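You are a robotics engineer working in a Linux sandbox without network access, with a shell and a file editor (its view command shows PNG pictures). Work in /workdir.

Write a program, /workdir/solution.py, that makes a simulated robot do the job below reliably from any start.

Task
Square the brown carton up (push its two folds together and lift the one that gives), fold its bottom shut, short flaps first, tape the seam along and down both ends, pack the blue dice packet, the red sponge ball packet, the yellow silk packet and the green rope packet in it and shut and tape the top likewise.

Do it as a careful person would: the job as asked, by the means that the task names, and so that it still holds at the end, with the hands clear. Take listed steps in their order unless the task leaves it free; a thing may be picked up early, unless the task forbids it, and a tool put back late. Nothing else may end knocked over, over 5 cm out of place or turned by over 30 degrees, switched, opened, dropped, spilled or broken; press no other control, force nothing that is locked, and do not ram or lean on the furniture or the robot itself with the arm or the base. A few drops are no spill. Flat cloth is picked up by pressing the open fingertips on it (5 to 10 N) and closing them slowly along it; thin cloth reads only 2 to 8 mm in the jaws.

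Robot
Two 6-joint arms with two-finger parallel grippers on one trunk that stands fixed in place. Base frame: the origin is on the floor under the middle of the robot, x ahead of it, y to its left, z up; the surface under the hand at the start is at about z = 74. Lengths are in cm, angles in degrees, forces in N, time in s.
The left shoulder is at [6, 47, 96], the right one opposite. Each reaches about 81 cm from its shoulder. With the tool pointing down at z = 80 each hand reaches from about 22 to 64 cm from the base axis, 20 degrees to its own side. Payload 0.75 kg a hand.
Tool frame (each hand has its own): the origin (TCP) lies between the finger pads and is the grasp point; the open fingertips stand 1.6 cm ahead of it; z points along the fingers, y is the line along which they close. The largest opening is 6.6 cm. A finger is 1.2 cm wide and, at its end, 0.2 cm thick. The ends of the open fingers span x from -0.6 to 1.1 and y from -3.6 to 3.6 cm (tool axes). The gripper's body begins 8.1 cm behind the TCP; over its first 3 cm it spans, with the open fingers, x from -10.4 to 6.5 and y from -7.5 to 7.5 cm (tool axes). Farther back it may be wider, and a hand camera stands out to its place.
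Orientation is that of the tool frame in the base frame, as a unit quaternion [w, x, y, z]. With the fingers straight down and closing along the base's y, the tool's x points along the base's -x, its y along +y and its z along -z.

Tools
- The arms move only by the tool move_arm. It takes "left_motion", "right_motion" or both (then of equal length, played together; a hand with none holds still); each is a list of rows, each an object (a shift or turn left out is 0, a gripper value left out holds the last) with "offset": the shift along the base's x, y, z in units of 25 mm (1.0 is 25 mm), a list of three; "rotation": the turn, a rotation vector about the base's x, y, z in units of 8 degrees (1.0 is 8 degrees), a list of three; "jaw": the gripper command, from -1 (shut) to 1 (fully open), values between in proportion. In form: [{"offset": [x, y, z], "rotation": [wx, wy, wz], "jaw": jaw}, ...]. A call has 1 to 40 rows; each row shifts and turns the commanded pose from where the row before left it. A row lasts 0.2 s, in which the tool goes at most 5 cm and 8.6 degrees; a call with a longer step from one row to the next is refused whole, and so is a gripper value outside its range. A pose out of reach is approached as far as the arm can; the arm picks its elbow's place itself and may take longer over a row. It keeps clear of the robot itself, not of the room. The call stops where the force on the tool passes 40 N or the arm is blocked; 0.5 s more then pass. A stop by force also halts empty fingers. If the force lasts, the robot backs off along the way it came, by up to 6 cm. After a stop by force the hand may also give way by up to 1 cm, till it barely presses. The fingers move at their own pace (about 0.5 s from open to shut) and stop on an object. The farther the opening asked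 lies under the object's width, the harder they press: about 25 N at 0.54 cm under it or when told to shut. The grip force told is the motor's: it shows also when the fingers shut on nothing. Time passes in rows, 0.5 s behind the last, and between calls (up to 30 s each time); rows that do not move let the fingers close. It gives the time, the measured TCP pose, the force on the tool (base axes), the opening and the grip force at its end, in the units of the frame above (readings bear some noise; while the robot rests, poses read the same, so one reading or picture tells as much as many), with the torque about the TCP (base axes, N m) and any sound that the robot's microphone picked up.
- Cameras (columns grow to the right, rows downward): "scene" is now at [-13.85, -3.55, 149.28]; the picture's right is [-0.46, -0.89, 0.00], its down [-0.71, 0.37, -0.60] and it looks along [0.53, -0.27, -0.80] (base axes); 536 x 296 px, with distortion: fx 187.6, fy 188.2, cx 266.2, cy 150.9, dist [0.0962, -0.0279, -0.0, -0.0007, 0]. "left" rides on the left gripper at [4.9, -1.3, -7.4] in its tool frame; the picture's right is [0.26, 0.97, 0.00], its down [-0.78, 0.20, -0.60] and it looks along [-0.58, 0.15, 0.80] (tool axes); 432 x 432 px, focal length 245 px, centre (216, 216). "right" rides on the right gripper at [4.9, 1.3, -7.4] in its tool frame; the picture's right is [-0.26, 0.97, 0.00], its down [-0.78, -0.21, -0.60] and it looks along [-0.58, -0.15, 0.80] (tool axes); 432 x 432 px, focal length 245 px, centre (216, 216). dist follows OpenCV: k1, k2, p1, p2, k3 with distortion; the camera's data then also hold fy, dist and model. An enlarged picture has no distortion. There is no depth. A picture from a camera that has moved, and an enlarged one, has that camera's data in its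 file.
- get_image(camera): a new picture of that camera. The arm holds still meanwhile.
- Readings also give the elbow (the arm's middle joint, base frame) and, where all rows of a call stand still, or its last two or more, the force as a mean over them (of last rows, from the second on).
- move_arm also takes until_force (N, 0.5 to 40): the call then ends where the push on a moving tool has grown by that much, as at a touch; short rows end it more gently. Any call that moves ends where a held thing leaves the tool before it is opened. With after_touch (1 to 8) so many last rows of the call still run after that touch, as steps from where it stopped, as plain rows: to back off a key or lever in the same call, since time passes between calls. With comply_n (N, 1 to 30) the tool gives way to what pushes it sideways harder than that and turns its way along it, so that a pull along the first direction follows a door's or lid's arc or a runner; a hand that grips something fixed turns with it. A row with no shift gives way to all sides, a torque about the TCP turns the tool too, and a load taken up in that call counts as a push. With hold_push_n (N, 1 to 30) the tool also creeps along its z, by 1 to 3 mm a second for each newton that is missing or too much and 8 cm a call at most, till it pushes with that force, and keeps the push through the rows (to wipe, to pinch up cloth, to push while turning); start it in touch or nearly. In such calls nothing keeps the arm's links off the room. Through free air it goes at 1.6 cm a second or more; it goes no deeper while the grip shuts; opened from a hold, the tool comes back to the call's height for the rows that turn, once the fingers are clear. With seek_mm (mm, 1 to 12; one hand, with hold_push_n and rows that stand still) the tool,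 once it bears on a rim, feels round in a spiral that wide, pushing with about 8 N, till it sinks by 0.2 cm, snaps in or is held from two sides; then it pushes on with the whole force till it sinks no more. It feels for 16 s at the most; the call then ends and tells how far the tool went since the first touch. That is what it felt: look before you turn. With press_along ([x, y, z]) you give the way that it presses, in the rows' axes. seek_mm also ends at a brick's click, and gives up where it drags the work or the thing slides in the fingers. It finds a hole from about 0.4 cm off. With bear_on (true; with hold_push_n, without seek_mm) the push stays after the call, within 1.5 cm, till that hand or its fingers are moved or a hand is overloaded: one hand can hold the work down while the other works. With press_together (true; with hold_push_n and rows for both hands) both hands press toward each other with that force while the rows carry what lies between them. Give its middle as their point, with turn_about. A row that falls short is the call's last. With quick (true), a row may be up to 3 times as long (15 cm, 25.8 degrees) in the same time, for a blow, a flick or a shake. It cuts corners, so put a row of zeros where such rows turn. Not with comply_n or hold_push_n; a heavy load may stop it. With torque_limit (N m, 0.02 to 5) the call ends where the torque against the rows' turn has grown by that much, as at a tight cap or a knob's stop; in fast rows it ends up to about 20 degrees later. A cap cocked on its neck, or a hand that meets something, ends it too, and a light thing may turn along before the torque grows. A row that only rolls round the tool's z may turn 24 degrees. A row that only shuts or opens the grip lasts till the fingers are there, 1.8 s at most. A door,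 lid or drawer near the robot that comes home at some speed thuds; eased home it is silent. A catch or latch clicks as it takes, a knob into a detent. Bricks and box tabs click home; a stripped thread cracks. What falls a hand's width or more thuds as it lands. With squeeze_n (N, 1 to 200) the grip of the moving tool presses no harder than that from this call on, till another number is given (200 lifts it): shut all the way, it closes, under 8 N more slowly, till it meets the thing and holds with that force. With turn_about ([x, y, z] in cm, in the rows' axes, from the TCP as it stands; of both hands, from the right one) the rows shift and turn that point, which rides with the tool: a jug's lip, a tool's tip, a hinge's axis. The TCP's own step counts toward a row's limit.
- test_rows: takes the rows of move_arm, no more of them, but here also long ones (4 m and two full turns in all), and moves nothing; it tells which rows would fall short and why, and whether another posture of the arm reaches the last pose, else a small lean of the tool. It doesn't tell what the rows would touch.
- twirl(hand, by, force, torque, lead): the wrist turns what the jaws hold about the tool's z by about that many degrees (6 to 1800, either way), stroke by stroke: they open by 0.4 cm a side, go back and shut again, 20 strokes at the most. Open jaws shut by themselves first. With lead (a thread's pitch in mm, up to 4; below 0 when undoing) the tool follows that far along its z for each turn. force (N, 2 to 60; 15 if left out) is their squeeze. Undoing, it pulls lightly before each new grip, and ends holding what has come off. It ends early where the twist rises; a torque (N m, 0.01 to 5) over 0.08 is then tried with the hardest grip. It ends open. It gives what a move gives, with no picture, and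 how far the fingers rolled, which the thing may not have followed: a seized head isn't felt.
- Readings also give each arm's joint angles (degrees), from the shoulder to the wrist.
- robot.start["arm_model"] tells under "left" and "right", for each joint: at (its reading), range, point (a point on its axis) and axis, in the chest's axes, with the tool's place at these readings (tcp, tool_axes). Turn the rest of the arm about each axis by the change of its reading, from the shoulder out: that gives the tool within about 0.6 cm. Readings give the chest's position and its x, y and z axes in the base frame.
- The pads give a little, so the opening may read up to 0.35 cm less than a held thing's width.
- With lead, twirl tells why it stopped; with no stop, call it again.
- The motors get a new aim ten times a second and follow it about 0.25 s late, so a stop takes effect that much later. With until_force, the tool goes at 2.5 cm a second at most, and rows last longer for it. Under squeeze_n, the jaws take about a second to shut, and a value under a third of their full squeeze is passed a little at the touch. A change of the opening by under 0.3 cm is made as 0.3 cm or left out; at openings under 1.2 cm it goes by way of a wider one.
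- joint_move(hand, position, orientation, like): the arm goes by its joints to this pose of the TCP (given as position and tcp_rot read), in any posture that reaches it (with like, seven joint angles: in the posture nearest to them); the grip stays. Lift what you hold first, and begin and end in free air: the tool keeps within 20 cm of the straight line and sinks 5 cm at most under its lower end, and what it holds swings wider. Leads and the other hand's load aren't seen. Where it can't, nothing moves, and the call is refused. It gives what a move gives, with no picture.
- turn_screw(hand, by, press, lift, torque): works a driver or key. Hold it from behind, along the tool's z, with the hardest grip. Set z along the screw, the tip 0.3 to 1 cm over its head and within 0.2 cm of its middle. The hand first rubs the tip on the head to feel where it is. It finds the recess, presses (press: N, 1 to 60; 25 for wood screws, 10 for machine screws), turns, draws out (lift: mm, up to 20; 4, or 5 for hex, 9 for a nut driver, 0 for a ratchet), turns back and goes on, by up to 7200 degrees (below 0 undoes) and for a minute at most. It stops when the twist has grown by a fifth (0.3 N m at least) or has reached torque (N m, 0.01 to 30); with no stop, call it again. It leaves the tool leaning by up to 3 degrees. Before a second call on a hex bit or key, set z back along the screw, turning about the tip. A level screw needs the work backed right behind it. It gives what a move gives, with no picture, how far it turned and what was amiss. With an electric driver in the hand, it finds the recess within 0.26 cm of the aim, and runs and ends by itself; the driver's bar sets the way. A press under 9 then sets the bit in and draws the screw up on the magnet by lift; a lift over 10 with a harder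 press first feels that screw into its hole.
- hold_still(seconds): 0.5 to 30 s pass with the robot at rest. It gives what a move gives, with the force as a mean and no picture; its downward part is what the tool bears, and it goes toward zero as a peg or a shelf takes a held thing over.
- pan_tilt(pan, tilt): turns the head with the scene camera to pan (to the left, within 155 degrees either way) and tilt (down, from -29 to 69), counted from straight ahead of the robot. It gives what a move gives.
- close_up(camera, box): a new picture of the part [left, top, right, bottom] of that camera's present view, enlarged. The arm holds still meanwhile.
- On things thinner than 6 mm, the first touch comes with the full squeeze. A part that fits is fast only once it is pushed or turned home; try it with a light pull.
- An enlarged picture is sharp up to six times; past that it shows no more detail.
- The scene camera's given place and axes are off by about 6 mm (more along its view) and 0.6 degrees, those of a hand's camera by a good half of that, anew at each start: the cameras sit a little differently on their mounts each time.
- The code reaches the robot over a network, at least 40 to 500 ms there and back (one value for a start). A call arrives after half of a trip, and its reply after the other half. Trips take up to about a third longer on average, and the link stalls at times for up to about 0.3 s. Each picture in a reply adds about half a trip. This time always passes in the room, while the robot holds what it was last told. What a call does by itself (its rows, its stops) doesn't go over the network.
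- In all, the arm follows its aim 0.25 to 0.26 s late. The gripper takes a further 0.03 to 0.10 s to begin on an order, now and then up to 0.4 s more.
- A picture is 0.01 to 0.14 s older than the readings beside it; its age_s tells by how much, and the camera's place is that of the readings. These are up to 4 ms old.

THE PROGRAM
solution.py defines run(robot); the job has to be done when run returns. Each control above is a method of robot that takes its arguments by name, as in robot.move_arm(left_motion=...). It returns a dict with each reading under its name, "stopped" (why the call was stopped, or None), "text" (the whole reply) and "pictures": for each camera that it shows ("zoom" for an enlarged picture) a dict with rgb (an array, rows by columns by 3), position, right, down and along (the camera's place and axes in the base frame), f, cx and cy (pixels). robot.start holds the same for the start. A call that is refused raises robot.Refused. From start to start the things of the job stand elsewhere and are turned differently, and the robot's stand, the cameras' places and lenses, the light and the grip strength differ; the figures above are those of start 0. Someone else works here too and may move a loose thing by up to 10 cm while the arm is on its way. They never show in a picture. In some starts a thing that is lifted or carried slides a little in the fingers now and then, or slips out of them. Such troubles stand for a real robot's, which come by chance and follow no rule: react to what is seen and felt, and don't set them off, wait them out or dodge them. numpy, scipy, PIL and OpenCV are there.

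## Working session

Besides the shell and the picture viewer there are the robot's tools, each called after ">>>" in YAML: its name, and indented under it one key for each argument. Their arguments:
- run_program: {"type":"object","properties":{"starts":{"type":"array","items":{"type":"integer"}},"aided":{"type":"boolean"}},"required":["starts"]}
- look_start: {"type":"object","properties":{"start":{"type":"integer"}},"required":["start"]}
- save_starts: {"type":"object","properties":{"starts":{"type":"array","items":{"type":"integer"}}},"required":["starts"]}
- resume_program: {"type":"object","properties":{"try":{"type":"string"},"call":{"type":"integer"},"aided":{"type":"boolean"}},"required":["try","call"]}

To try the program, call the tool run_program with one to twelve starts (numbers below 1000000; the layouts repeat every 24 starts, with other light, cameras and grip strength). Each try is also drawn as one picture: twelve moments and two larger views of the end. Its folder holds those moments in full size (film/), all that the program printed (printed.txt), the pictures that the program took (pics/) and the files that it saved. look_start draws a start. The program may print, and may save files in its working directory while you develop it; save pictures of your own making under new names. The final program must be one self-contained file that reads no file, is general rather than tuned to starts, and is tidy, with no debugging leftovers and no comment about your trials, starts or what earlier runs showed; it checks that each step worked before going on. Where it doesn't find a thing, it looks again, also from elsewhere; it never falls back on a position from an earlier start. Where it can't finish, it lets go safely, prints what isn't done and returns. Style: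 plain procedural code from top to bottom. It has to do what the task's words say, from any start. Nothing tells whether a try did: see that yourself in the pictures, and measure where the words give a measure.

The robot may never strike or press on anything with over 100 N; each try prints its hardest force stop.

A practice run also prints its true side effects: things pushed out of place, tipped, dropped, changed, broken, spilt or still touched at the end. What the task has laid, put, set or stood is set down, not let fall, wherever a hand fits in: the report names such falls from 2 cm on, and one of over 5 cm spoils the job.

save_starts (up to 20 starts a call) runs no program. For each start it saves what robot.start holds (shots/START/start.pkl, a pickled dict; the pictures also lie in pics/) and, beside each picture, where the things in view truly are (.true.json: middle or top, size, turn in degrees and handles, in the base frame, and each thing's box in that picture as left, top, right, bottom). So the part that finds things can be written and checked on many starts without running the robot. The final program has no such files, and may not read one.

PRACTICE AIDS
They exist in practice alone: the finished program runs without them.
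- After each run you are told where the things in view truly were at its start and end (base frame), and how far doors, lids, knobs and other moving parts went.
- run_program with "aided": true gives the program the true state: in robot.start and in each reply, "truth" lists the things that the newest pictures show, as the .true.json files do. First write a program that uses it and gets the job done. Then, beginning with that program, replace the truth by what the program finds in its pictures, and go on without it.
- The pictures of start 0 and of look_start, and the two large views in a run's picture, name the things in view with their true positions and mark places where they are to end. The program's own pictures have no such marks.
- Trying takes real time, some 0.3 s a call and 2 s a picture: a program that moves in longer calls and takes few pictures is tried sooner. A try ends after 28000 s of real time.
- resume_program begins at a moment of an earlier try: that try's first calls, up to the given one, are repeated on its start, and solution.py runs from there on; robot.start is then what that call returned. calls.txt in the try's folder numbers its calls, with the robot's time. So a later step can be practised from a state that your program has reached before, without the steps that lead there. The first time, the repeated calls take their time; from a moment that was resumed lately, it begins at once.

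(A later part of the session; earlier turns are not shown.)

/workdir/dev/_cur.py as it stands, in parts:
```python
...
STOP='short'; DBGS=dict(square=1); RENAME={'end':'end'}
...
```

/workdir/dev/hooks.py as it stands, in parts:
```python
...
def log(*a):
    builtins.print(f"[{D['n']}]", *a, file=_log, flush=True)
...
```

>>> run_program:
  starts: [2,3,5,9,10,11]
  aided: true

```text
start 2: the program ran to its end; ended at 346 s after 163 calls; force stops 0; side effects: none; picture: runs/130_start2/film.png
truly, at the start (base frame, cm): brown carton middle [48.9, -1.5, 74.2], turned -88.0 degrees; blue dice packet middle [40.9, 21.2, 76.0], turned -82.0 degrees; brown carton inside top [44.5, -1.7, 81.8], turned -88.0 degrees; red sponge ball packet middle [46.9, 27.3, 76.5], turned -87.0 degrees; yellow silk packet middle [53.9, 22.9, 75.8], turned -83.0 degrees; green rope packet middle [59.7, 27.4, 76.3], turned -88.0 degrees; stock tray middle [50.1, 24.5, 74.6], turned -85.0 degrees; brown carton left bottom flap middle [40.3, 1.7, 74.8], turned to 0.0 degrees (shut 90.0, open 0.0); brown carton front bottom flap middle [40.1, -1.9, 74.2], turned to 0.0 degrees (shut 90.0, open 0.0); brown carton back bottom flap middle [40.7, -16.8, 75.1], turned to 0.0 degrees (shut 90.0, open 0.0); brown carton left wall middle [48.8, 2.0, 74.8], turned to 2.0 degrees (shut 90.0, open 0.0); brown carton back wall middle [49.6, -16.5, 75.1], turned to 178.0 degrees (shut 90.0, open 0.0); brown carton left top flap middle [57.3, 2.4, 74.8], turned to 0.0 degrees (shut 90.0, open 0.0); brown carton front top flap middle [57.8, -1.1, 74.2], turned to 0.0 degrees (shut 90.0, open 0.0); brown carton back top flap middle [58.5, -16.1, 75.1], turned to 0.0 degrees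 (shut 90.0, open 0.0); red t-shirt middle [69.4, 52.6, 79.0], its own corners (two of the hem, then the upper outer ends) [[65.1, 42.8, 74.6], [66.9, 46.0, 74.5], [73.4, 43.0, 77.4], [71.9, 43.0, 74.8]], the middle of its top edge [71.6, 58.4, 82.3], 12% lying open
truly, at the end (base frame, cm): brown carton middle [33.2, -15.0, 86.6], turned -86.0 degrees; blue dice packet middle [40.9, 21.2, 76.0], turned -82.0 degrees; brown carton inside top [40.8, -14.4, 91.1], turned -86.0 degrees; red sponge ball packet middle [46.9, 27.3, 76.5], turned -87.0 degrees; yellow silk packet middle [53.9, 22.9, 75.8], turned -83.0 degrees; green rope packet middle [59.7, 27.4, 76.3], turned -88.0 degrees; brown carton right bottom flap middle [41.5, -27.0, 95.1], turned to -0.0 degrees (shut 90.0, open 0.0); brown carton right wall middle [41.6, -27.0, 86.6], turned to 79.1 degrees (shut 90.0, open 0.0); brown carton front bottom flap middle [33.2, -15.0, 95.5], turned to 0.5 degrees (shut 90.0, open 0.0); brown carton right top flap middle [41.5, -27.0, 78.2], turned to -0.0 degrees (shut 90.0, open 0.0); brown carton back bottom flap middle [48.5, -16.7, 95.5], turned to -0.3 degrees (shut 90.0, open 0.0); red tape gun middle [53.8, -39.3, 76.9], turned 31.0 degrees; brown carton back wall middle [48.4, -16.7, 86.6], turned to 100.9 degrees (shut 90.0, open 0.0); brown carton front top flap middle [33.2, -15.0, 77.8], turned to 1.3 degrees (shut 90.0, open 0.0)
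truly, parts that move: brown carton left bottom flap turns from 90 (shut) to 0 (open) degrees: 0 at the start, 0 to 0 on the way, 0 at the end; brown carton front bottom flap turns from 90 (shut) to 0 (open) degrees: 0 at the start, 0 to 0.6 on the way, 0.5 at the end; brown carton back bottom flap turns from 90 (shut) to 0 (open) degrees: 0 at the start, -3.9 to 0 on the way, -0.3 at the end; brown carton left wall turns from 90 (shut) to 0 (open) degrees: 2 at the start, 2 to 135 on the way, 79.1 at the end; brown carton back wall turns from 90 (shut) to 0 (open) degrees: 178 at the start, 45 to 178 on the way, 100.9 at the end; brown carton left top flap turns from 90 (shut) to 0 (open) degrees: 0 at the start, 0 to 0 on the way, 0 at the end; brown carton front top flap turns from 90 (shut) to 0 (open) degrees: 0 at the start, 0 to 1.3 on the way, 1.3 at the end; brown carton back top flap turns from 90 (shut) to 0 (open) degrees: 0 at the start, 0 to 0 on the way, 0 at the end

start 3: the program ran to its end; ended at 253 s after 145 calls; force stops 0; side effects: none; picture: runs/130_start3/film.png
truly, at the start (base frame, cm): blue dice packet middle [56.9, 20.3, 76.0], turned 105.0 degrees; brown carton inside top [38.8, -12.0, 81.8], turned -89.0 degrees; red sponge ball packet middle [51.8, 13.5, 76.5], turned 100.0 degrees; yellow silk packet middle [44.3, 17.0, 75.8], turned 104.0 degrees; green rope packet middle [39.1, 11.8, 76.3], turned 99.0 degrees; brown carton front bottom flap middle [34.3, -12.0, 74.2], turned to 0.0 degrees (shut 90.0, open 0.0); brown carton back bottom flap middle [34.5, -27.0, 75.1], turned to 0.0 degrees (shut 90.0, open 0.0); brown carton left bottom flap middle [34.7, -8.5, 74.8], turned to 0.0 degrees (shut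 90.0, open 0.0); brown carton back wall middle [43.4, -26.9, 75.1], turned to 178.0 degrees (shut 90.0, open 0.0); brown carton left wall middle [43.2, -8.4, 74.8], turned to 2.0 degrees (shut 90.0, open 0.0); brown carton front top flap middle [52.1, -11.8, 74.2], turned to 0.0 degrees (shut 90.0, open 0.0); brown carton back top flap middle [52.3, -26.8, 75.1], turned to 0.0 degrees (shut 90.0, open 0.0); brown carton left top flap middle [51.7, -8.3, 74.8], turned to 0.0 degrees (shut 90.0, open 0.0); red tape gun middle [51.4, -48.3, 76.9], turned 29.0 degrees; stock tray middle [48.2, 15.8, 74.6], turned 102.0 degrees; carton leaflet middle [80.4, -12.4, 87.3], turned -91.0 degrees
truly, at the end (base frame, cm): brown carton middle [33.5, -15.3, 86.6], turned -85.0 degrees; blue dice packet middle [57.0, 20.3, 76.0], turned 105.0 degrees; brown carton inside top [41.2, -14.7, 91.1], turned -85.0 degrees; red sponge ball packet middle [51.8, 13.6, 76.5], turned 101.0 degrees; yellow silk packet middle [44.3, 17.0, 75.8], turned 104.0 degrees; green rope packet middle [39.1, 11.8, 76.3], turned 99.0 degrees; brown carton right bottom flap middle [42.0, -27.1, 95.1], turned to -0.0 degrees (shut 90.0, open 0.0); brown carton right wall middle [42.1, -27.1, 86.6], turned to 80.6 degrees (shut 90.0, open 0.0); brown carton front bottom flap middle [33.5, -15.3, 95.5], turned to 0.3 degrees (shut 90.0, open 0.0); brown carton right top flap middle [42.0, -27.1, 78.2], turned to -0.0 degrees (shut 90.0, open 0.0); red tape gun middle [51.4, -48.3, 76.9], turned 29.0 degrees; brown carton back bottom flap middle [48.9, -16.5, 95.5], turned to -0.4 degrees (shut 90.0, open 0.0); brown carton back wall middle [48.8, -16.5, 86.6], turned to 99.4 degrees (shut 90.0, open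 0.0); brown carton front top flap middle [33.6, -15.3, 77.8], turned to 1.4 degrees (shut 90.0, open 0.0)
truly, parts that move: brown carton front bottom flap turns from 90 (shut) to 0 (open) degrees: 0 at the start, 0 to 0.3 on the way, 0.3 at the end; brown carton back bottom flap turns from 90 (shut) to 0 (open) degrees: 0 at the start, -10.7 to 0 on the way, -0.4 at the end; brown carton left bottom flap turns from 90 (shut) to 0 (open) degrees: 0 at the start, 0 to 0.2 on the way, 0.2 at the end; brown carton back wall turns from 90 (shut) to 0 (open) degrees: 178 at the start, 45 to 178 on the way, 99.4 at the end; brown carton left wall turns from 90 (shut) to 0 (open) degrees: 2 at the start, 2 to 135 on the way, 80.6 at the end; brown carton front top flap turns from 90 (shut) to 0 (open) degrees: 0 at the start, 0 to 1.4 on the way, 1.4 at the end; brown carton back top flap turns from 90 (shut) to 0 (open) degrees: 0 at the start, 0 to 0 on the way, 0 at the end; brown carton left top flap turns from 90 (shut) to 0 (open) degrees: 0 at the start, 0 to 0 on the way, 0 at the end

start 5: the program ran to its end; ended at 346 s after 164 calls; force stops 0; side effects: none; picture: runs/130_start5/film.png
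truly, at the start (base frame, cm): blue dice packet middle [40.4, 16.0, 76.0], turned -93.0 degrees; brown carton inside top [42.6, -9.0, 81.8], turned -96.0 degrees; red sponge ball packet middle [47.4, 20.9, 76.5], turned -98.0 degrees; yellow silk packet middle [53.5, 15.3, 75.8], turned -94.0 degrees; green rope packet middle [60.0, 18.6, 76.3], turned -99.0 degrees; brown carton front bottom flap middle [38.2, -8.5, 74.2], turned to 0.0 degrees (shut 90.0, open 0.0); brown carton left bottom flap middle [39.0, -5.1, 74.8], turned to 0.0 degrees (shut 90.0, open 0.0); brown carton back bottom flap middle [36.8, -23.5, 75.1], turned to 0.0 degrees (shut 90.0, open 0.0); brown carton left wall middle [47.4, -5.9, 74.8], turned to 2.0 degrees (shut 90.0, open 0.0); brown carton back wall middle [45.6, -24.3, 75.1], turned to 178.0 degrees (shut 90.0, open 0.0); stock tray middle [50.1, 17.6, 74.6], turned -96.0 degrees; brown carton left top flap middle [55.9, -6.7, 74.8], turned to 0.0 degrees (shut 90.0, open 0.0); brown carton front top flap middle [55.9, -10.3, 74.2], turned to 0.0 degrees (shut 90.0, open 0.0); brown carton back top flap middle [54.4, -25.2, 75.1], turned to 0.0 degrees (shut 90.0, open 0.0)
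truly, at the end (base frame, cm): brown carton middle [33.1, -15.2, 86.6], turned -85.0 degrees; blue dice packet middle [40.4, 16.2, 76.0], turned -93.0 degrees; brown carton inside top [40.7, -14.5, 91.1], turned -85.0 degrees; red sponge ball packet middle [47.4, 21.0, 76.5], turned -98.0 degrees; yellow silk packet middle [53.6, 15.8, 75.8], turned -94.0 degrees; green rope packet middle [60.0, 18.8, 76.3], turned -99.0 degrees; brown carton right bottom flap middle [41.7, -26.9, 95.1], turned to 0.1 degrees (shut 90.0, open 0.0); brown carton right wall middle [41.7, -26.9, 86.6], turned to 80.5 degrees (shut 90.0, open 0.0); brown carton front bottom flap middle [33.1, -15.2, 95.5], turned to 0.9 degrees (shut 90.0, open 0.0); brown carton right top flap middle [41.7, -26.9, 78.2], turned to -0.0 degrees (shut 90.0, open 0.0); brown carton back bottom flap middle [48.4, -16.3, 95.5], turned to -0.6 degrees (shut 90.0, open 0.0); red tape gun middle [55.4, -46.3, 76.9], turned 23.0 degrees; brown carton back wall middle [48.4, -16.3, 86.6], turned to 99.5 degrees (shut 90.0, open 0.0); brown carton front top flap middle [33.1, -15.2, 77.8], turned to 1.4 degrees (shut 90.0, open 0.0)
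truly, parts that move: brown carton front bottom flap turns from 90 (shut) to 0 (open) degrees: 0 at the start, 0 to 1 on the way, 0.9 at the end; brown carton left bottom flap turns from 90 (shut) to 0 (open) degrees: 0 at the start, 0 to 0 on the way, 0 at the end; brown carton back bottom flap turns from 90 (shut) to 0 (open) degrees: 0 at the start, -10.4 to 0 on the way, -0.6 at the end; brown carton left wall turns from 90 (shut) to 0 (open) degrees: 2 at the start, 2 to 135 on the way, 80.5 at the end; brown carton back wall turns from 90 (shut) to 0 (open) degrees: 178 at the start, 45 to 178 on the way, 99.5 at the end; brown carton left top flap turns from 90 (shut) to 0 (open) degrees: 0 at the start, 0 to 0 on the way, 0 at the end; brown carton front top flap turns from 90 (shut) to 0 (open) degrees: 0 at the start, 0 to 1.4 on the way, 1.4 at the end; brown carton back top flap turns from 90 (shut) to 0 (open) degrees: 0 at the start, 0 to 0.1 on the way, 0.1 at the end

start 9: the program ran to its end; ended at 671 s after 411 calls; force stops 2, the hardest at 40 N; side effects: none; picture: runs/130_start9/film.png
truly, at the start (base frame, cm): blue dice packet middle [61.9, 8.3, 76.0], turned 106.0 degrees; brown carton inside top [43.5, -22.0, 81.8], turned -90.0 degrees; red sponge ball packet middle [56.8, 1.5, 76.5], turned 101.0 degrees; yellow silk packet middle [49.2, 4.8, 75.8], turned 105.0 degrees; green rope packet middle [44.1, -0.5, 76.3], turned 100.0 degrees; brown carton back bottom flap middle [39.1, -37.0, 75.1], turned to 0.0 degrees (shut 90.0, open 0.0); brown carton back wall middle [48.0, -37.0, 75.1], turned to 178.0 degrees (shut 90.0, open 0.0); brown carton back top flap middle [56.9, -37.0, 75.1], turned to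 0.0 degrees (shut 90.0, open 0.0); brown carton front bottom flap middle [39.1, -22.0, 74.2], turned to 0.0 degrees (shut 90.0, open 0.0); brown carton left bottom flap middle [39.5, -18.5, 74.8], turned to 0.0 degrees (shut 90.0, open 0.0); brown carton left wall middle [48.0, -18.5, 74.8], turned to 2.0 degrees (shut 90.0, open 0.0); red tape gun middle [56.0, -58.0, 76.9], turned 10.0 degrees; brown carton front top flap middle [56.9, -22.0, 74.2], turned to 0.0 degrees (shut 90.0, open 0.0); brown carton left top flap middle [56.5, -18.5, 74.8], turned to 0.0 degrees (shut 90.0, open 0.0)
truly, at the end (base frame, cm): brown carton middle [42.4, -20.9, 74.2], turned -94.0 degrees; blue dice packet middle [62.6, 9.2, 76.0], turned 101.0 degrees; brown carton inside top [37.9, -20.5, 81.8], turned -94.0 degrees; red sponge ball packet middle [57.0, 2.9, 76.5], turned 96.0 degrees; yellow silk packet middle [49.8, 6.8, 75.8], turned 101.0 degrees; green rope packet middle [44.2, 1.9, 76.3], turned 95.0 degrees; brown carton right bottom flap middle [32.5, -38.7, 74.4], turned to -0.0 degrees (shut 90.0, open 0.0); brown carton back bottom flap middle [32.4, -35.1, 75.1], turned to 0.3 degrees (shut 90.0, open 0.0); brown carton back wall middle [41.2, -35.8, 75.1], turned to 178.0 degrees (shut 90.0, open 0.0); brown carton back top flap middle [50.1, -36.5, 75.1], turned to 0.3 degrees (shut 90.0, open 0.0); red tape gun middle [55.6, -61.3, 76.9], turned 8.0 degrees; brown carton front bottom flap middle [33.5, -20.2, 74.2], turned to 0.1 degrees (shut 90.0, open 0.0); brown carton left bottom flap middle [34.2, -16.7, 74.8], turned to 0.1 degrees (shut 90.0, open 0.0)
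truly, parts that move: brown carton back bottom flap turns from 90 (shut) to 0 (open) degrees: 0 at the start, 0 to 0.3 on the way, 0.3 at the end; brown carton back wall turns from 90 (shut) to 0 (open) degrees: 178 at the start, 178 to 178 on the way, 178 at the end; brown carton back top flap turns from 90 (shut) to 0 (open) degrees: 0 at the start, 0 to 0.3 on the way, 0.3 at the end; brown carton front bottom flap turns from 90 (shut) to 0 (open) degrees: 0 at the start, 0 to 0.1 on the way, 0.1 at the end; brown carton left bottom flap turns from 90 (shut) to 0 (open) degrees: 0 at the start, 0 to 0.1 on the way, 0.1 at the end; brown carton left wall turns from 90 (shut) to 0 (open) degrees: 2 at the start, 2 to 2 on the way, 2 at the end; brown carton front top flap turns from 90 (shut) to 0 (open) degrees: 0 at the start, 0 to 0.1 on the way, 0.1 at the end; brown carton left top flap turns from 90 (shut) to 0 (open) degrees: 0 at the start, 0 to 0.1 on the way, 0.1 at the end

start 10: the program ran to its end; ended at 278 s after 158 calls; force stops 0; side effects: none; picture: runs/130_start10/film.png
truly, at the start (base frame, cm): brown carton middle [47.6, -25.3, 74.2], turned -85.0 degrees; blue dice packet middle [46.0, 5.7, 76.0], turned -91.0 degrees; brown carton inside top [43.1, -25.6, 81.8], turned -85.0 degrees; red sponge ball packet middle [52.9, 10.8, 76.5], turned -96.0 degrees; yellow silk packet middle [59.1, 5.4, 75.8], turned -92.0 degrees; green rope packet middle [65.6, 9.0, 76.3], turned -97.0 degrees; brown carton left bottom flap middle [38.8, -22.5, 74.8], turned to 0.0 degrees (shut 90.0, open 0.0); stock tray middle [55.7, 7.6, 74.6], turned -94.0 degrees; brown carton front bottom flap middle [38.7, -26.0, 74.2],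 turned to 0.0 degrees (shut 90.0, open 0.0); brown carton left wall middle [47.3, -21.8, 74.8], turned to 2.0 degrees (shut 90.0, open 0.0); brown carton back bottom flap middle [39.9, -40.9, 75.1], turned to 0.0 degrees (shut 90.0, open 0.0); brown carton back wall middle [48.8, -40.2, 75.1], turned to 178.0 degrees (shut 90.0, open 0.0); brown carton left top flap middle [55.8, -21.1, 74.8], turned to 0.0 degrees (shut 90.0, open 0.0); brown carton front top flap middle [56.4, -24.6, 74.2], turned to 0.0 degrees (shut 90.0, open 0.0); brown carton back top flap middle [57.7, -39.5, 75.1], turned to 0.0 degrees (shut 90.0, open 0.0)
truly, at the end (base frame, cm): brown carton middle [33.9, -17.4, 86.6], turned -84.0 degrees; blue dice packet middle [46.0, 5.7, 76.0], turned -91.0 degrees; brown carton inside top [41.6, -16.6, 91.1], turned -84.0 degrees; red sponge ball packet middle [52.9, 10.8, 76.5], turned -96.0 degrees; yellow silk packet middle [59.1, 5.4, 75.8], turned -92.0 degrees; green rope packet middle [65.6, 9.0, 76.3], turned -97.0 degrees; brown carton right bottom flap middle [42.7, -28.8, 95.1], turned to -0.0 degrees (shut 90.0, open 0.0); brown carton right wall middle [42.7, -28.8, 86.6], turned to 82.3 degrees (shut 90.0, open 0.0); brown carton front bottom flap middle [33.9, -17.4, 95.5], turned to 0.2 degrees (shut 90.0, open 0.0); brown carton right top flap middle [42.7, -28.8, 78.2], turned to -0.0 degrees (shut 90.0, open 0.0); brown carton back bottom flap middle [49.3, -17.9, 95.5], turned to -0.5 degrees (shut 90.0, open 0.0); brown carton back wall middle [49.3, -17.9, 86.6], turned to 97.7 degrees (shut 90.0, open 0.0); brown carton front top flap middle [34.0, -17.4, 77.8], turned to 1.4 degrees (shut 90.0, open 0.0); red tape gun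 middle [57.4, -57.8, 76.9], turned 10.0 degrees
truly, parts that move: brown carton left bottom flap turns from 90 (shut) to 0 (open) degrees: 0 at the start, 0 to 0 on the way, 0 at the end; brown carton front bottom flap turns from 90 (shut) to 0 (open) degrees: 0 at the start, 0 to 0.3 on the way, 0.2 at the end; brown carton left wall turns from 90 (shut) to 0 (open) degrees: 2 at the start, 2 to 135 on the way, 82.3 at the end; brown carton back bottom flap turns from 90 (shut) to 0 (open) degrees: 0 at the start, -6.3 to 0 on the way, -0.5 at the end; brown carton back wall turns from 90 (shut) to 0 (open) degrees: 178 at the start, 45 to 178 on the way, 97.7 at the end; brown carton left top flap turns from 90 (shut) to 0 (open) degrees: 0 at the start, 0 to 0 on the way, 0 at the end; brown carton front top flap turns from 90 (shut) to 0 (open) degrees: 0 at the start, 0 to 1.4 on the way, 1.4 at the end; brown carton back top flap turns from 90 (shut) to 0 (open) degrees: 0 at the start, 0 to 0.1 on the way, 0.1 at the end

start 11: the program ran to its end; ended at 284 s after 161 calls; force stops 0; side effects: none; picture: runs/130_start11/film.png
truly, at the start (base frame, cm): brown carton middle [44.5, -8.9, 74.2], turned -76.0 degrees; blue dice packet middle [61.8, 18.2, 76.0], turned 80.0 degrees; brown carton inside top [40.1, -10.0, 81.8], turned -76.0 degrees; red sponge ball packet middle [54.2, 14.4, 76.5], turned 75.0 degrees; yellow silk packet middle [49.0, 20.8, 75.8], turned 79.0 degrees; green rope packet middle [42.0, 18.3, 76.3], turned 74.0 degrees; brown carton left bottom flap middle [35.4, -7.6, 74.8], turned to 0.0 degrees (shut 90.0, open 0.0); brown carton front bottom flap middle [35.8, -11.1, 74.2], turned to 0.0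 degrees (shut 90.0, open 0.0); brown carton left wall middle [43.6, -5.5, 74.8], turned to 2.0 degrees (shut 90.0, open 0.0); brown carton back bottom flap middle [39.5, -25.7, 75.1], turned to 0.0 degrees (shut 90.0, open 0.0); brown carton back wall middle [48.2, -23.5, 75.1], turned to 178.0 degrees (shut 90.0, open 0.0); brown carton left top flap middle [51.8, -3.4, 74.8], turned to 0.0 degrees (shut 90.0, open 0.0); brown carton front top flap middle [53.1, -6.7, 74.2], turned to 0.0 degrees (shut 90.0, open 0.0); brown carton back top flap middle [56.8, -21.3, 75.1], turned to 0.0 degrees (shut 90.0, open 0.0); stock tray middle [52.0, 18.0, 74.6], turned 77.0 degrees
truly, at the end (base frame, cm): brown carton middle [32.9, -15.2, 86.6], turned -86.0 degrees; blue dice packet middle [61.8, 18.2, 76.0], turned 80.0 degrees; brown carton inside top [40.6, -14.7, 91.1], turned -86.0 degrees; red sponge ball packet middle [54.2, 14.4, 76.5], turned 75.0 degrees; yellow silk packet middle [49.0, 20.8, 75.8], turned 79.0 degrees; green rope packet middle [42.0, 18.3, 76.3], turned 74.0 degrees; brown carton right bottom flap middle [41.3, -27.1, 95.1], turned to -0.0 degrees (shut 90.0, open 0.0); brown carton right wall middle [41.4, -27.1, 86.6], turned to 80.3 degrees (shut 90.0, open 0.0); brown carton front bottom flap middle [32.9, -15.2, 95.5], turned to 0.1 degrees (shut 90.0, open 0.0); brown carton right top flap middle [41.3, -27.1, 78.2], turned to -0.0 degrees (shut 90.0, open 0.0); brown carton back bottom flap middle [48.3, -16.6, 95.5], turned to -0.6 degrees (shut 90.0, open 0.0); red tape gun middle [54.9, -47.0, 76.9], turned 23.0 degrees; brown carton back wall middle [48.2, -16.6, 86.6], turned to 99.7 degrees (shut 90.0, open 0.0); brown carton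 front top flap middle [33.0, -15.2, 77.8], turned to 1.4 degrees (shut 90.0, open 0.0)
truly, parts that move: brown carton left bottom flap turns from 90 (shut) to 0 (open) degrees: 0 at the start, 0 to 0 on the way, 0 at the end; brown carton front bottom flap turns from 90 (shut) to 0 (open) degrees: 0 at the start, 0 to 0.1 on the way, 0.1 at the end; brown carton left wall turns from 90 (shut) to 0 (open) degrees: 2 at the start, 2 to 135 on the way, 80.3 at the end; brown carton back bottom flap turns from 90 (shut) to 0 (open) degrees: 0 at the start, -12.4 to 0 on the way, -0.6 at the end; brown carton back wall turns from 90 (shut) to 0 (open) degrees: 178 at the start, 45 to 178 on the way, 99.7 at the end; brown carton left top flap turns from 90 (shut) to 0 (open) degrees: 0 at the start, 0 to 0 on the way, 0 at the end; brown carton front top flap turns from 90 (shut) to 0 (open) degrees: 0 at the start, 0 to 1.4 on the way, 1.4 at the end; brown carton back top flap turns from 90 (shut) to 0 (open) degrees: 0 at the start, 0 to 0 on the way, 0 at the end
```

```bash
cd /workdir; cat > dev/sq.sh <<'E'
for d in runs/$1_*; do echo "== $d"; sed -n '/#### ck room/,$p' $d/log.txt | grep -E "squeezed|\] 40 \[|push_folds|box|flat|STOP|TROUBLE|short by" | sed 's/  */ /g; s/\[ /[/g; s/ t=.*| r p/ r/; s/ e\[[^]]*\] a[0-9.]*//; s/err.*//; s/^\[[0-9]*\] //' | cut -c1-70 | tr '\n' ';'; echo; done
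E
bash dev/sq.sh 130
```

```text
== runs/130_start10
flat [47.4 -33. 74.7] 274 ;flat [38.6 -25.3 74.7] 267 ;squeezed [0.4, 4.2] r[38.9 -43.7 78.5] F[6.1 -25.7 -3.3] g1.7;40 [1.5] r[40.7 -41.6 83.9] F[1.4 -8.8 -4.6] g1.89;push_folds 25 [41.3 -16.4 74. ];box [41.3 -17.2 81.8] -93 fit 0.84 -0 skew 6/6 [0 0 3 -4] [0 0 3 -4] w;box [41. -17.8 91.6] -85 fit 0.86 ;
== runs/130_start11
flat [47. -16.1 74.7] 285 ;flat [42.5 -16.1 74.7] 272 ;squeezed [0.1, 5.2] r[44.4 -34.8 77.8] F[-0.5 -22.8 -7. ] g1.66;40 [1.3] r[45.9 -32.6 83.6] F[1.4 -7.7 -4.8] g1.86;push_folds 25 [44.3 -7.1 74. ];box [46.1 -8.5 81.8] -90 fit 0.97 1 skew 5/5 [0 0 4 -5] [0 0 4 -5] wal;box [41.4 -15.9 91.6] -85 fit 0.88 ;
== runs/130_start2
flat [49.4 -8.6 74.7] 273 ;flat [41.9 -11.2 74.7] 264 ;squeezed [0.3, 4.5] r[42.3 -28.7 78.3] F[-11.9 -25.1 2.7] g1.61;40 [1.3] r[44. -26.7 83.4] F[0.1 -7.7 -6.4] g1.89;push_folds 25 [45.7 -1.4 74. ];box [45.8 -2.5 81.8] -97 fit 0.92 0 skew 7/7 [-1 0 2 -3] [-1 0 2 -3] w;box [41. -15.5 91.6] -86 fit 0.89 ;
== runs/130_start3
flat [43.5 -19.6 74.7] 271 ;flat [39. -21. 74.7] 263 ;squeezed [0.4, 4.3] r[38.2 -36.4 78.7] F[-9. -25.5 -4.4] g1.64;40 [1.4] r[42.5 -35.2 83.6] F[-1.5 -8.1 -5.7] g1.92;push_folds 25 [44.9 -9.8 74. ];box [45.8 -11.4 81.8] -98 fit 1.04 0 skew 8/7 [-2 0 5 -6] [-2 0 5 -6] ;box [41.9 -16.2 91.6] -85 fit 0.90 ;
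== runs/130_start5
flat [46.2 -16.9 74.7] 264 ;flat [43.6 -17.3 74.7] 263 ;squeezed [0.2, 5.2] r[44. -32.7 78.5] F[-8.5 -25.3 0.1] g1.66;40 [1.1] r[46.8 -31. 83.4] F[0.6 -8.4 -5.2] g1.87;push_folds 25 [48.8 -5.6 74. ];box [49.4 -7.4 81.8] -99 fit 0.89 -1 skew 7/7 [2 -1 2 -2] [2 -1 2 -2] ;box [40.8 -15.7 91.6] -85 fit 0.90 ;
== runs/130_start9
flat [48.5 -29.4 74.7] 270 ;flat [41.6 -32. 74.7] 268 ;squeezed [0.2, 0.4] r[41.3 -47.8 77.7] F[7.5 -3.4 -9.2] g1.96;40 [4.0] r[37.7 -43.4 84. ] F[4.4 -0.3 -7.1] g1.99;push_folds 25 None;flat [39.4 -25.1 74.7] 263 ;flat [42.4 -31.9 74.7] 265 ;flat [42. -31.9 74.7] 265 ;STOP row 3 (left hand): at 40 N call move;squeezed [0.1, -0.0] r[40.8 -48.4 77.9] F[8.8 -2.3 -8.7] g2.02;40 [3.9] r[37. -43.9 83.9] F[0.8 -0.9 -8.1] g2.02;push_folds 28 None;flat [42.9 -28.3 74.7] 264 ;flat [41.6 -32. 74.7] 267 ;squeezed [0.2, -0.1] r[40.9 -49.7 77.6] F[6.4 -2.1 -7.4] g2.02;40 [3.8] r[37.7 -45.4 84. ] F[7.1 -2. -7.4] g2.02;push_folds 31 None;flat [41.9 -29.5 74.7] 267 ;flat [41.8 -31.8 74.7] 266 ;squeezed [0.2, 0.1] r[40.7 -47.8 77.8] F[7.7 -2.8 -7.4] g2.02;40 [3.7] r[37. -43.5 84. ] F[5.9 -1.5 -7.8] g2.02;push_folds 22 None;flat [42.4 -26.9 74.7] 265 ;flat [41.4 -32. 74.7] 267 ;squeezed [0.2, 0.0] r[40.7 -48.6 77.8] F[8.8 -2.1 -7.5] g2.02;40 [3.9] r[37.5 -44.2 84. ] F[6.9 -1.4 -6.1] g2.02;push_folds 28 None;flat [41.7 -27.6 74.7] 267 ;flat [41.9 -32.2 74.7] 266 ;STOP row 3 (left hand): at 40 N call move;squeezed [0.1, 0.0] r[40.9 -49.3 77.6] F[6.4 -2.2 -7.9] g1.99;40 [3.6] r[36.9 -45. 84. ] F[4.6 -1.2 -7.7] g1.99;push_folds 31 None;TROUBLE the carton stays flat;
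```

```bash
cd /workdir; wc -l src/*.py dev/hooks.py; cat go.sh; cat src/10_base.py
```

```text
  366 src/10_base.py
  185 src/20_see.py
  130 src/25_seebox.py
  111 src/30_calibrate.py
  225 src/50_flat.py
  311 src/60_box.py
  269 src/70_tape.py
  159 src/80_pack.py
   53 src/90_run.py
  215 dev/hooks.py
 2024 total
#!/bin/bash
# usage: go.sh STOP "dict(stage=level)"
cd /workdir; (cat dev/f4.py; echo "STOP='$1'; DBGS=${2:-{\}}; RENAME={'end':'${3:-end}'}"; cat dev/drv.py) > dev/_cur.py; ./mk.sh dev/_cur.py
from contextlib import suppress

import cv2
import numpy as np
from scipy import ndimage
from scipy.optimize import least_squares
from scipy.spatial.transform import Rotation

# Lengths are in cm and angles in degrees, in the base frame.
TABLE = 74.0
HANDS = ('left', 'right')
SIDE = {'left': 1, 'right': -1}
Z = np.array([0.0, 0.0, 1.0])
FLAT = np.array([1.0, 1.0, 0.0])
TIPS = np.array([0.35, 0.0, 1.6])

# What is known about this run: readings, aims, calibration and where things are.
S = {}


class Trouble(Exception):
    """A step that did not work and that trying again did not mend."""


# ---------------------------------------------------------------- geometry

def vec(*a):
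    return np.array(a, float)


def sind(a):
    return np.sin(np.radians(a))


def cosd(a):
    return np.cos(np.radians(a))


def norm(v):
    return float(np.linalg.norm(v))


def unit(v):
    return np.asarray(v, float) / norm(v)


def wrap(a, period=360, middle=0):
    return (a - middle + period / 2) % period - period / 2 + middle


def heading(a):
    return vec(cosd(a), sind(a), 0)


def bearing(v):
    return float(np.degrees(np.arctan2(v[1], v[0])))


def level(p, z):
    return vec(p[0], p[1], z)


def turned(v):
    """The matrix of a rotation vector."""
    return Rotation.from_rotvec(np.radians(v)).as_matrix()


def rot(axis, a):
    return turned(unit(axis) * a)


def rotvec(R):
    return np.degrees(Rotation.from_matrix(R).as_rotvec())


def tilted(d, tilt, roll=0):
    """Tool axes with the fingers leaning from straight down toward the level direction d."""
    y = np.cross(Z, d)
    z = d * sind(tilt) - Z * cosd(tilt)
    return np.column_stack([np.cross(y, z), y, z]) @ rot(Z, roll)


def pointing(z, x):
    """Tool axes with the fingers along z and the tool's x as near to x as can be."""
    x = unit(x - z * (x @ z))
    return np.column_stack([x, np.cross(z, x), z])


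def finger_back(s):
    """The point s cm up the fingers' edge on the side of the camera's mount, in tool axes."""
    return vec(-0.14 - 0.35 * s, 0, 1.6 - 0.94 * s)


def finger_front(s):
    """The same on the side of the hand's camera."""
    return vec(0.85 + 0.19 * s, 0, 1.6 - 0.98 * s)


def tool_at(place, R, point=TIPS):
    """The pose that puts a point of the tool, by default the fingertips, at a place."""
    return place - R @ np.asarray(point, float), R


# ---------------------------------------------------------------- the arms

def shoulder(h):
    return vec(6, 47 * SIDE[h], 96)


def forward(h, q):
    """The tool's pose at six joint angles."""
    y = vec(0, 1, 0)
    upper = turned(Z * q[0]) @ turned(y * q[1])
    fore = upper @ turned(y * q[2])
    R = fore @ turned(Z * q[3]) @ turned(y * q[4]) @ turned(Z * q[5])
    return shoulder(h) + upper @ vec(5.96, 0, 30) + fore[:, 2] * 30 + R[:, 2] * 19.97, R


def stretch(h, p, R):
    """How far the wrist lies from the shoulder; the arm is straight at about 60."""
    return norm(p - R[:, 2] * 19.97 - shoulder(h))


def inverse(h, p, R):
    """The joint angles for a pose, with the wrist bent the way it is now."""
    w = p - R[:, 2] * 19.97 - shoulder(h)
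    upper, fore, crook = np.hypot(5.96, 30), 30.0, np.arctan2(5.96, 30)
    d = min(norm(w), upper + fore - 1e-6)
    q0 = np.arctan2(w[1], w[0])
    q1 = np.arctan2(np.hypot(w[0], w[1]), w[2]) - crook
    q1 -= np.arccos((upper ** 2 + d * d - fore ** 2) / (2 * upper * d))
    q2 = np.arccos((d * d - upper ** 2 - fore ** 2) / (2 * upper * fore)) + crook
    M = Rotation.from_euler('ZY', [q0, q1 + q2]).as_matrix().T @ R
    q = np.degrees([q0, q1, q2, np.arctan2(M[1, 2], M[0, 2]),
                    np.arccos(np.clip(M[2, 2], -1, 1)), np.arctan2(M[2, 1], -M[2, 0])])
    if S['reply'][h + '_joint angles'][5] < 0:
        q[3:] = wrap(q[3] + 180), -q[4], wrap(q[5] + 180)
    return q


def corrected(h, p, R, sign):
    """Takes a pose as read to the true one (sign 1) or back (sign -1)."""
    q = inverse(h, p, R)
    p0, R0 = forward(h, q)
    p1, R1 = forward(h, q + sign * S['offsets'][h])
    return p + p1 - p0, R1 @ R0.T @ R


def strain(h, p, R):
    """Above 0 where a pose comes close to the end of the arm's reach or of a joint."""
    q, d = inverse(h, p, R), stretch(h, p, R)
    return max(d - 57, 25 - d, (q[1] - 64) / 2.5, (abs(q[3]) - 160) / 3, (q[4] - 115) / 3, (abs(q[5]) - 165) / 3)


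def easiest(h, options, poses):
    """The first option whose poses lie well within a hand's reach, or else the one nearest to that."""
    return min(options, key=lambda option: max(0, *[strain(h, *w[:2]) for w in poses(option)]))


def in_reach(h, p, R):
    out = p - R[:, 2] * 19.97 - shoulder(h)
    return p - unit(out) * max(0, norm(out) - 59.5), R


def call(name, **args):
    reply = getattr(S['robot'], name)(**args)
    if 'left_position' in reply:
        S['reply'] = reply
    return reply


def reading(h):
    w, x, y, z = S['reply'][h + '_tcp_rot']
    return np.array(S['reply'][h + '_position'], float), Rotation.from_quat([x, y, z, w]).as_matrix()


def pose(h):
    return corrected(h, *reading(h), 1)


def aim(h):
    return corrected(h, *S['aim'][h], 1)


def gap(h):
    return S['reply'][h + '_finger_gap']


def force(h):
    return vec(*S['reply'][h + '_wrist_force'])


def heard(sound):
    return any(line.startswith('heard') and sound in line for line in S['reply']['text'].splitlines())


def move(left=None, right=None, step=3.0, turn=7.0, still=0, **options):
    """Runs each hand through its waypoints (place, axes[, opening]). False if it was stopped."""
    ways = {h: [w] if isinstance(w, tuple) else list(w) for h, w in zip(HANDS, (left, right)) if w}
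    rows = {h: [] for h in ways}
    at = {h: S['aim'][h] for h in ways}
    for k in range(max(map(len, ways.values()))):
        points = {h: w[min(k, len(w) - 1)] for h, w in ways.items()}
        to = {h: in_reach(h, *corrected(h, w[0], w[1], -1)) for h, w in points.items()}
        legs = {h: (to[h][0] - at[h][0], rotvec(to[h][1] @ at[h][1].T)) for h in ways}
        n = int(np.ceil(max(max(norm(d) / step, norm(w) / turn, 0.5) for d, w in legs.values())))
        for h, (d, w) in legs.items():
            row = {'offset': (d / n / 2.5).tolist(), 'rotation': (w / n / 8).tolist()}
            if len(points[h]) > 2:
                row['jaw'] = float(np.clip(points[h][2] / 3.3 - 1, -1, 1))
            rows[h] += [row] * n
        at = to
    rows = {h: r + [{'offset': [0, 0, 0]}] * still for h, r in rows.items()}
    for first in range(0, len(rows[next(iter(rows))]), 40):
        reply = call('move_arm', **{h + '_motion': r[first:first + 40] for h, r in rows.items()}, **options)
        short = [h for h in ways if reply['stopped'] or h + ' hand out of reach' in reply['text']]
        if short:
            break
    for h in ways:
        S['aim'][h] = reading(h) if h in short else at[h]
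    if 'hold_push_n' in options:
        S['crept'] |= set(ways)
    return not short


def shift(left=None, right=None, **options):
    shifts = {h: d for h, d in zip(HANDS, (left, right)) if d is not None}
    return move(**{h: (aim(h)[0] + d, aim(h)[1]) for h, d in shifts.items()}, **options)


def jaws(h, opening, still=3, **options):
    return move(**{h: aim(h) + (opening,)}, still=still, **options)


def between(h, a, b, t):
    """The pose part of the way from a to b, with the wrist's roll kept inside its range."""
    p = a[0] + (b[0] - a[0]) * t
    axis = np.cross(a[1][:, 2], b[1][:, 2])
    angle = np.degrees(np.arctan2(norm(axis), a[1][:, 2] @ b[1][:, 2]))
    R = rot(axis, angle * t) @ a[1] if angle > 0.01 else a[1]
    roll = inverse(h, *a[:2])[5] * (1 - t) + inverse(h, *b[:2])[5] * t
    return p, R @ rot(Z, roll - inverse(h, p, R)[5])


def travel(left=None, right=None, step=4.0, turn=8.0, **options):
    """Like move, for long ways through free air."""
    ways = {}
    for h, way in zip(HANDS, (left, right)):
        if way:
            ways[h], a = [], aim(h)
            for b in [way] if isinstance(way, tuple) else way:
                ways[h] += [between(h, a, b, t) + b[2:] for t in np.linspace(0, 1, 7)[1:]]
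                a = b
    return move(**ways, step=step, turn=turn, **options)


def follow(left=None, right=None, point=(0, 0, 0), mask=1, gain=0.7, cap=4.0, lagging=False, **options):
    """Takes waypoints one call at a time, and adds to each what a point of the tool has lagged so far."""
    ways = {h: w for h, w in zip(HANDS, (left, right)) if w}
    lag = {h: (aim(h)[0] - pose(h)[0]) * lagging for h in ways}
    for points in zip(*ways.values()):
        if not move(**{h: (w[0] + lag[h],) + w[1:] for h, w in zip(ways, points)}, **options):
            return False
        for h, w in zip(ways, points):
            p, R = pose(h)
            lag[h] = lag[h] + gain * mask * (w[0] - p + (w[1] - R) @ point)
            lag[h] *= min(1, cap / max(norm(lag[h]), 1e-6))
    return True


def come_down(height=4.0, point=(0, 0, 0), **goals):
    """Lowers hands onto their poses from above, all in one direction so that friction stays the same."""
    ways = {h: [(g[0] + Z * height * k,) + g[1:] for k in (1, 0.5, 0.15, 0)] for h, g in goals.items()}
    return follow(**ways, point=point, gain=0.8, step=1.2, still=1)


def raised(goal, height):
    return (goal[0] + Z * height,) + goal[1:]


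def relax(*hands):
    """Takes the push out of hands that bear on something."""
    move(**{h: pose(h) for h in hands}, step=1)


def bear_down(h, push):
    """Has a hand that rests on something press it down, and keep pressing while the other one works."""
    move(**{h: aim(h)}, hold_push_n=push, press_along=[0, 0, -1], bear_on=True, still=20)


def let_up(h):
    shift(**{h: Z * 7}, step=1)
    reset_aim(h)


def touch_down(h, depth, push):
    """Lowers a hand till it meets something. Friction can stop it early, so it has to stop twice in one place."""
    goal, last = raised(aim(h), -depth), None
    for _ in range(7):
        if move(**{h: goal}, step=0.4, until_force=push):
            return False
        if last is not None and norm(pose(h)[0] - last) < 0.15:
            break
        last = pose(h)[0]
    return True


def parked(h):
    return vec(27, 50 * SIDE[h], 104), tilted(heading(0), 0), 6.6


def reset_aim(h):
    """Sets a hand's aim anew in free air, as pressing with a set force shifts it by an unknown way."""
    if h in S['crept']:
        p, R = S['aim'][h]
        x, y, z, w = Rotation.from_matrix(R).as_quat().tolist()
        with suppress(S['robot'].Refused):
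            call('joint_move', hand=h, position=p.tolist(), orientation=[w, x, y, z],
                 like=list(S['reply'][h + '_joint angles']))
            S['crept'].remove(h)


def park(*hands):
    """Takes empty hands up and out of the camera's view."""
    up = {h: Z * (103 - pose(h)[0][2]) for h in hands if pose(h)[0][2] < 100}
    if up:
        shift(**up)
    if hands:
        travel(**{h: parked(h) for h in hands})
    for h in hands:
        reset_aim(h)


# ---------------------------------------------------------------- the cameras

def camera(picture, error):
    """A scene picture's camera with its error of place and turn taken out."""
    axes = np.column_stack([picture['right'], picture['down'], picture['along']])
    return dict(picture, place=picture['position'] + error[:3], axes=turned(error[3:]) @ axes)


def project(cam, points):
    d = (np.asarray(points, float) - cam['place']) @ cam['axes']
    xy = d[..., :2] / d[..., 2:]
    if 'dist' in cam:
        r2 = (xy ** 2).sum(-1, keepdims=True)
        xy = xy * (1 + cam['dist'][0] * r2 + cam['dist'][1] * r2 ** 2)
    return xy * vec(cam['f'], cam.get('fy', cam['f'])) + vec(cam['cx'], cam['cy'])


def look_at(place, half):
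    """An enlarged scene picture that shows about half cm above and below a place."""
    cam = camera(S['scene'], S['lens'])
    rows, columns = cam['rgb'].shape[:2]
    r = half * cam['f'] / norm(place - cam['place']) * vec(columns / rows, 1)
    middle = np.clip(project(cam, place), r, vec(columns, rows) - r)
    box = [int(round(v)) for v in (*(middle - r), *(middle + r))]
    return camera(call('close_up', camera='scene', box=box)['pictures']['zoom'], S['lens'])


def hand_view(h):
    """A picture from a hand's camera, placed by where that hand truly is."""
    picture = call('get_image', camera=h)['pictures'][h]
    (p, R), (q, Q) = reading(h), pose(h)
    axes = np.column_stack([picture['right'], picture['down'], picture['along']])
    return dict(picture, place=q + Q @ R.T @ (picture['position'] - p), axes=Q @ R.T @ axes)
```

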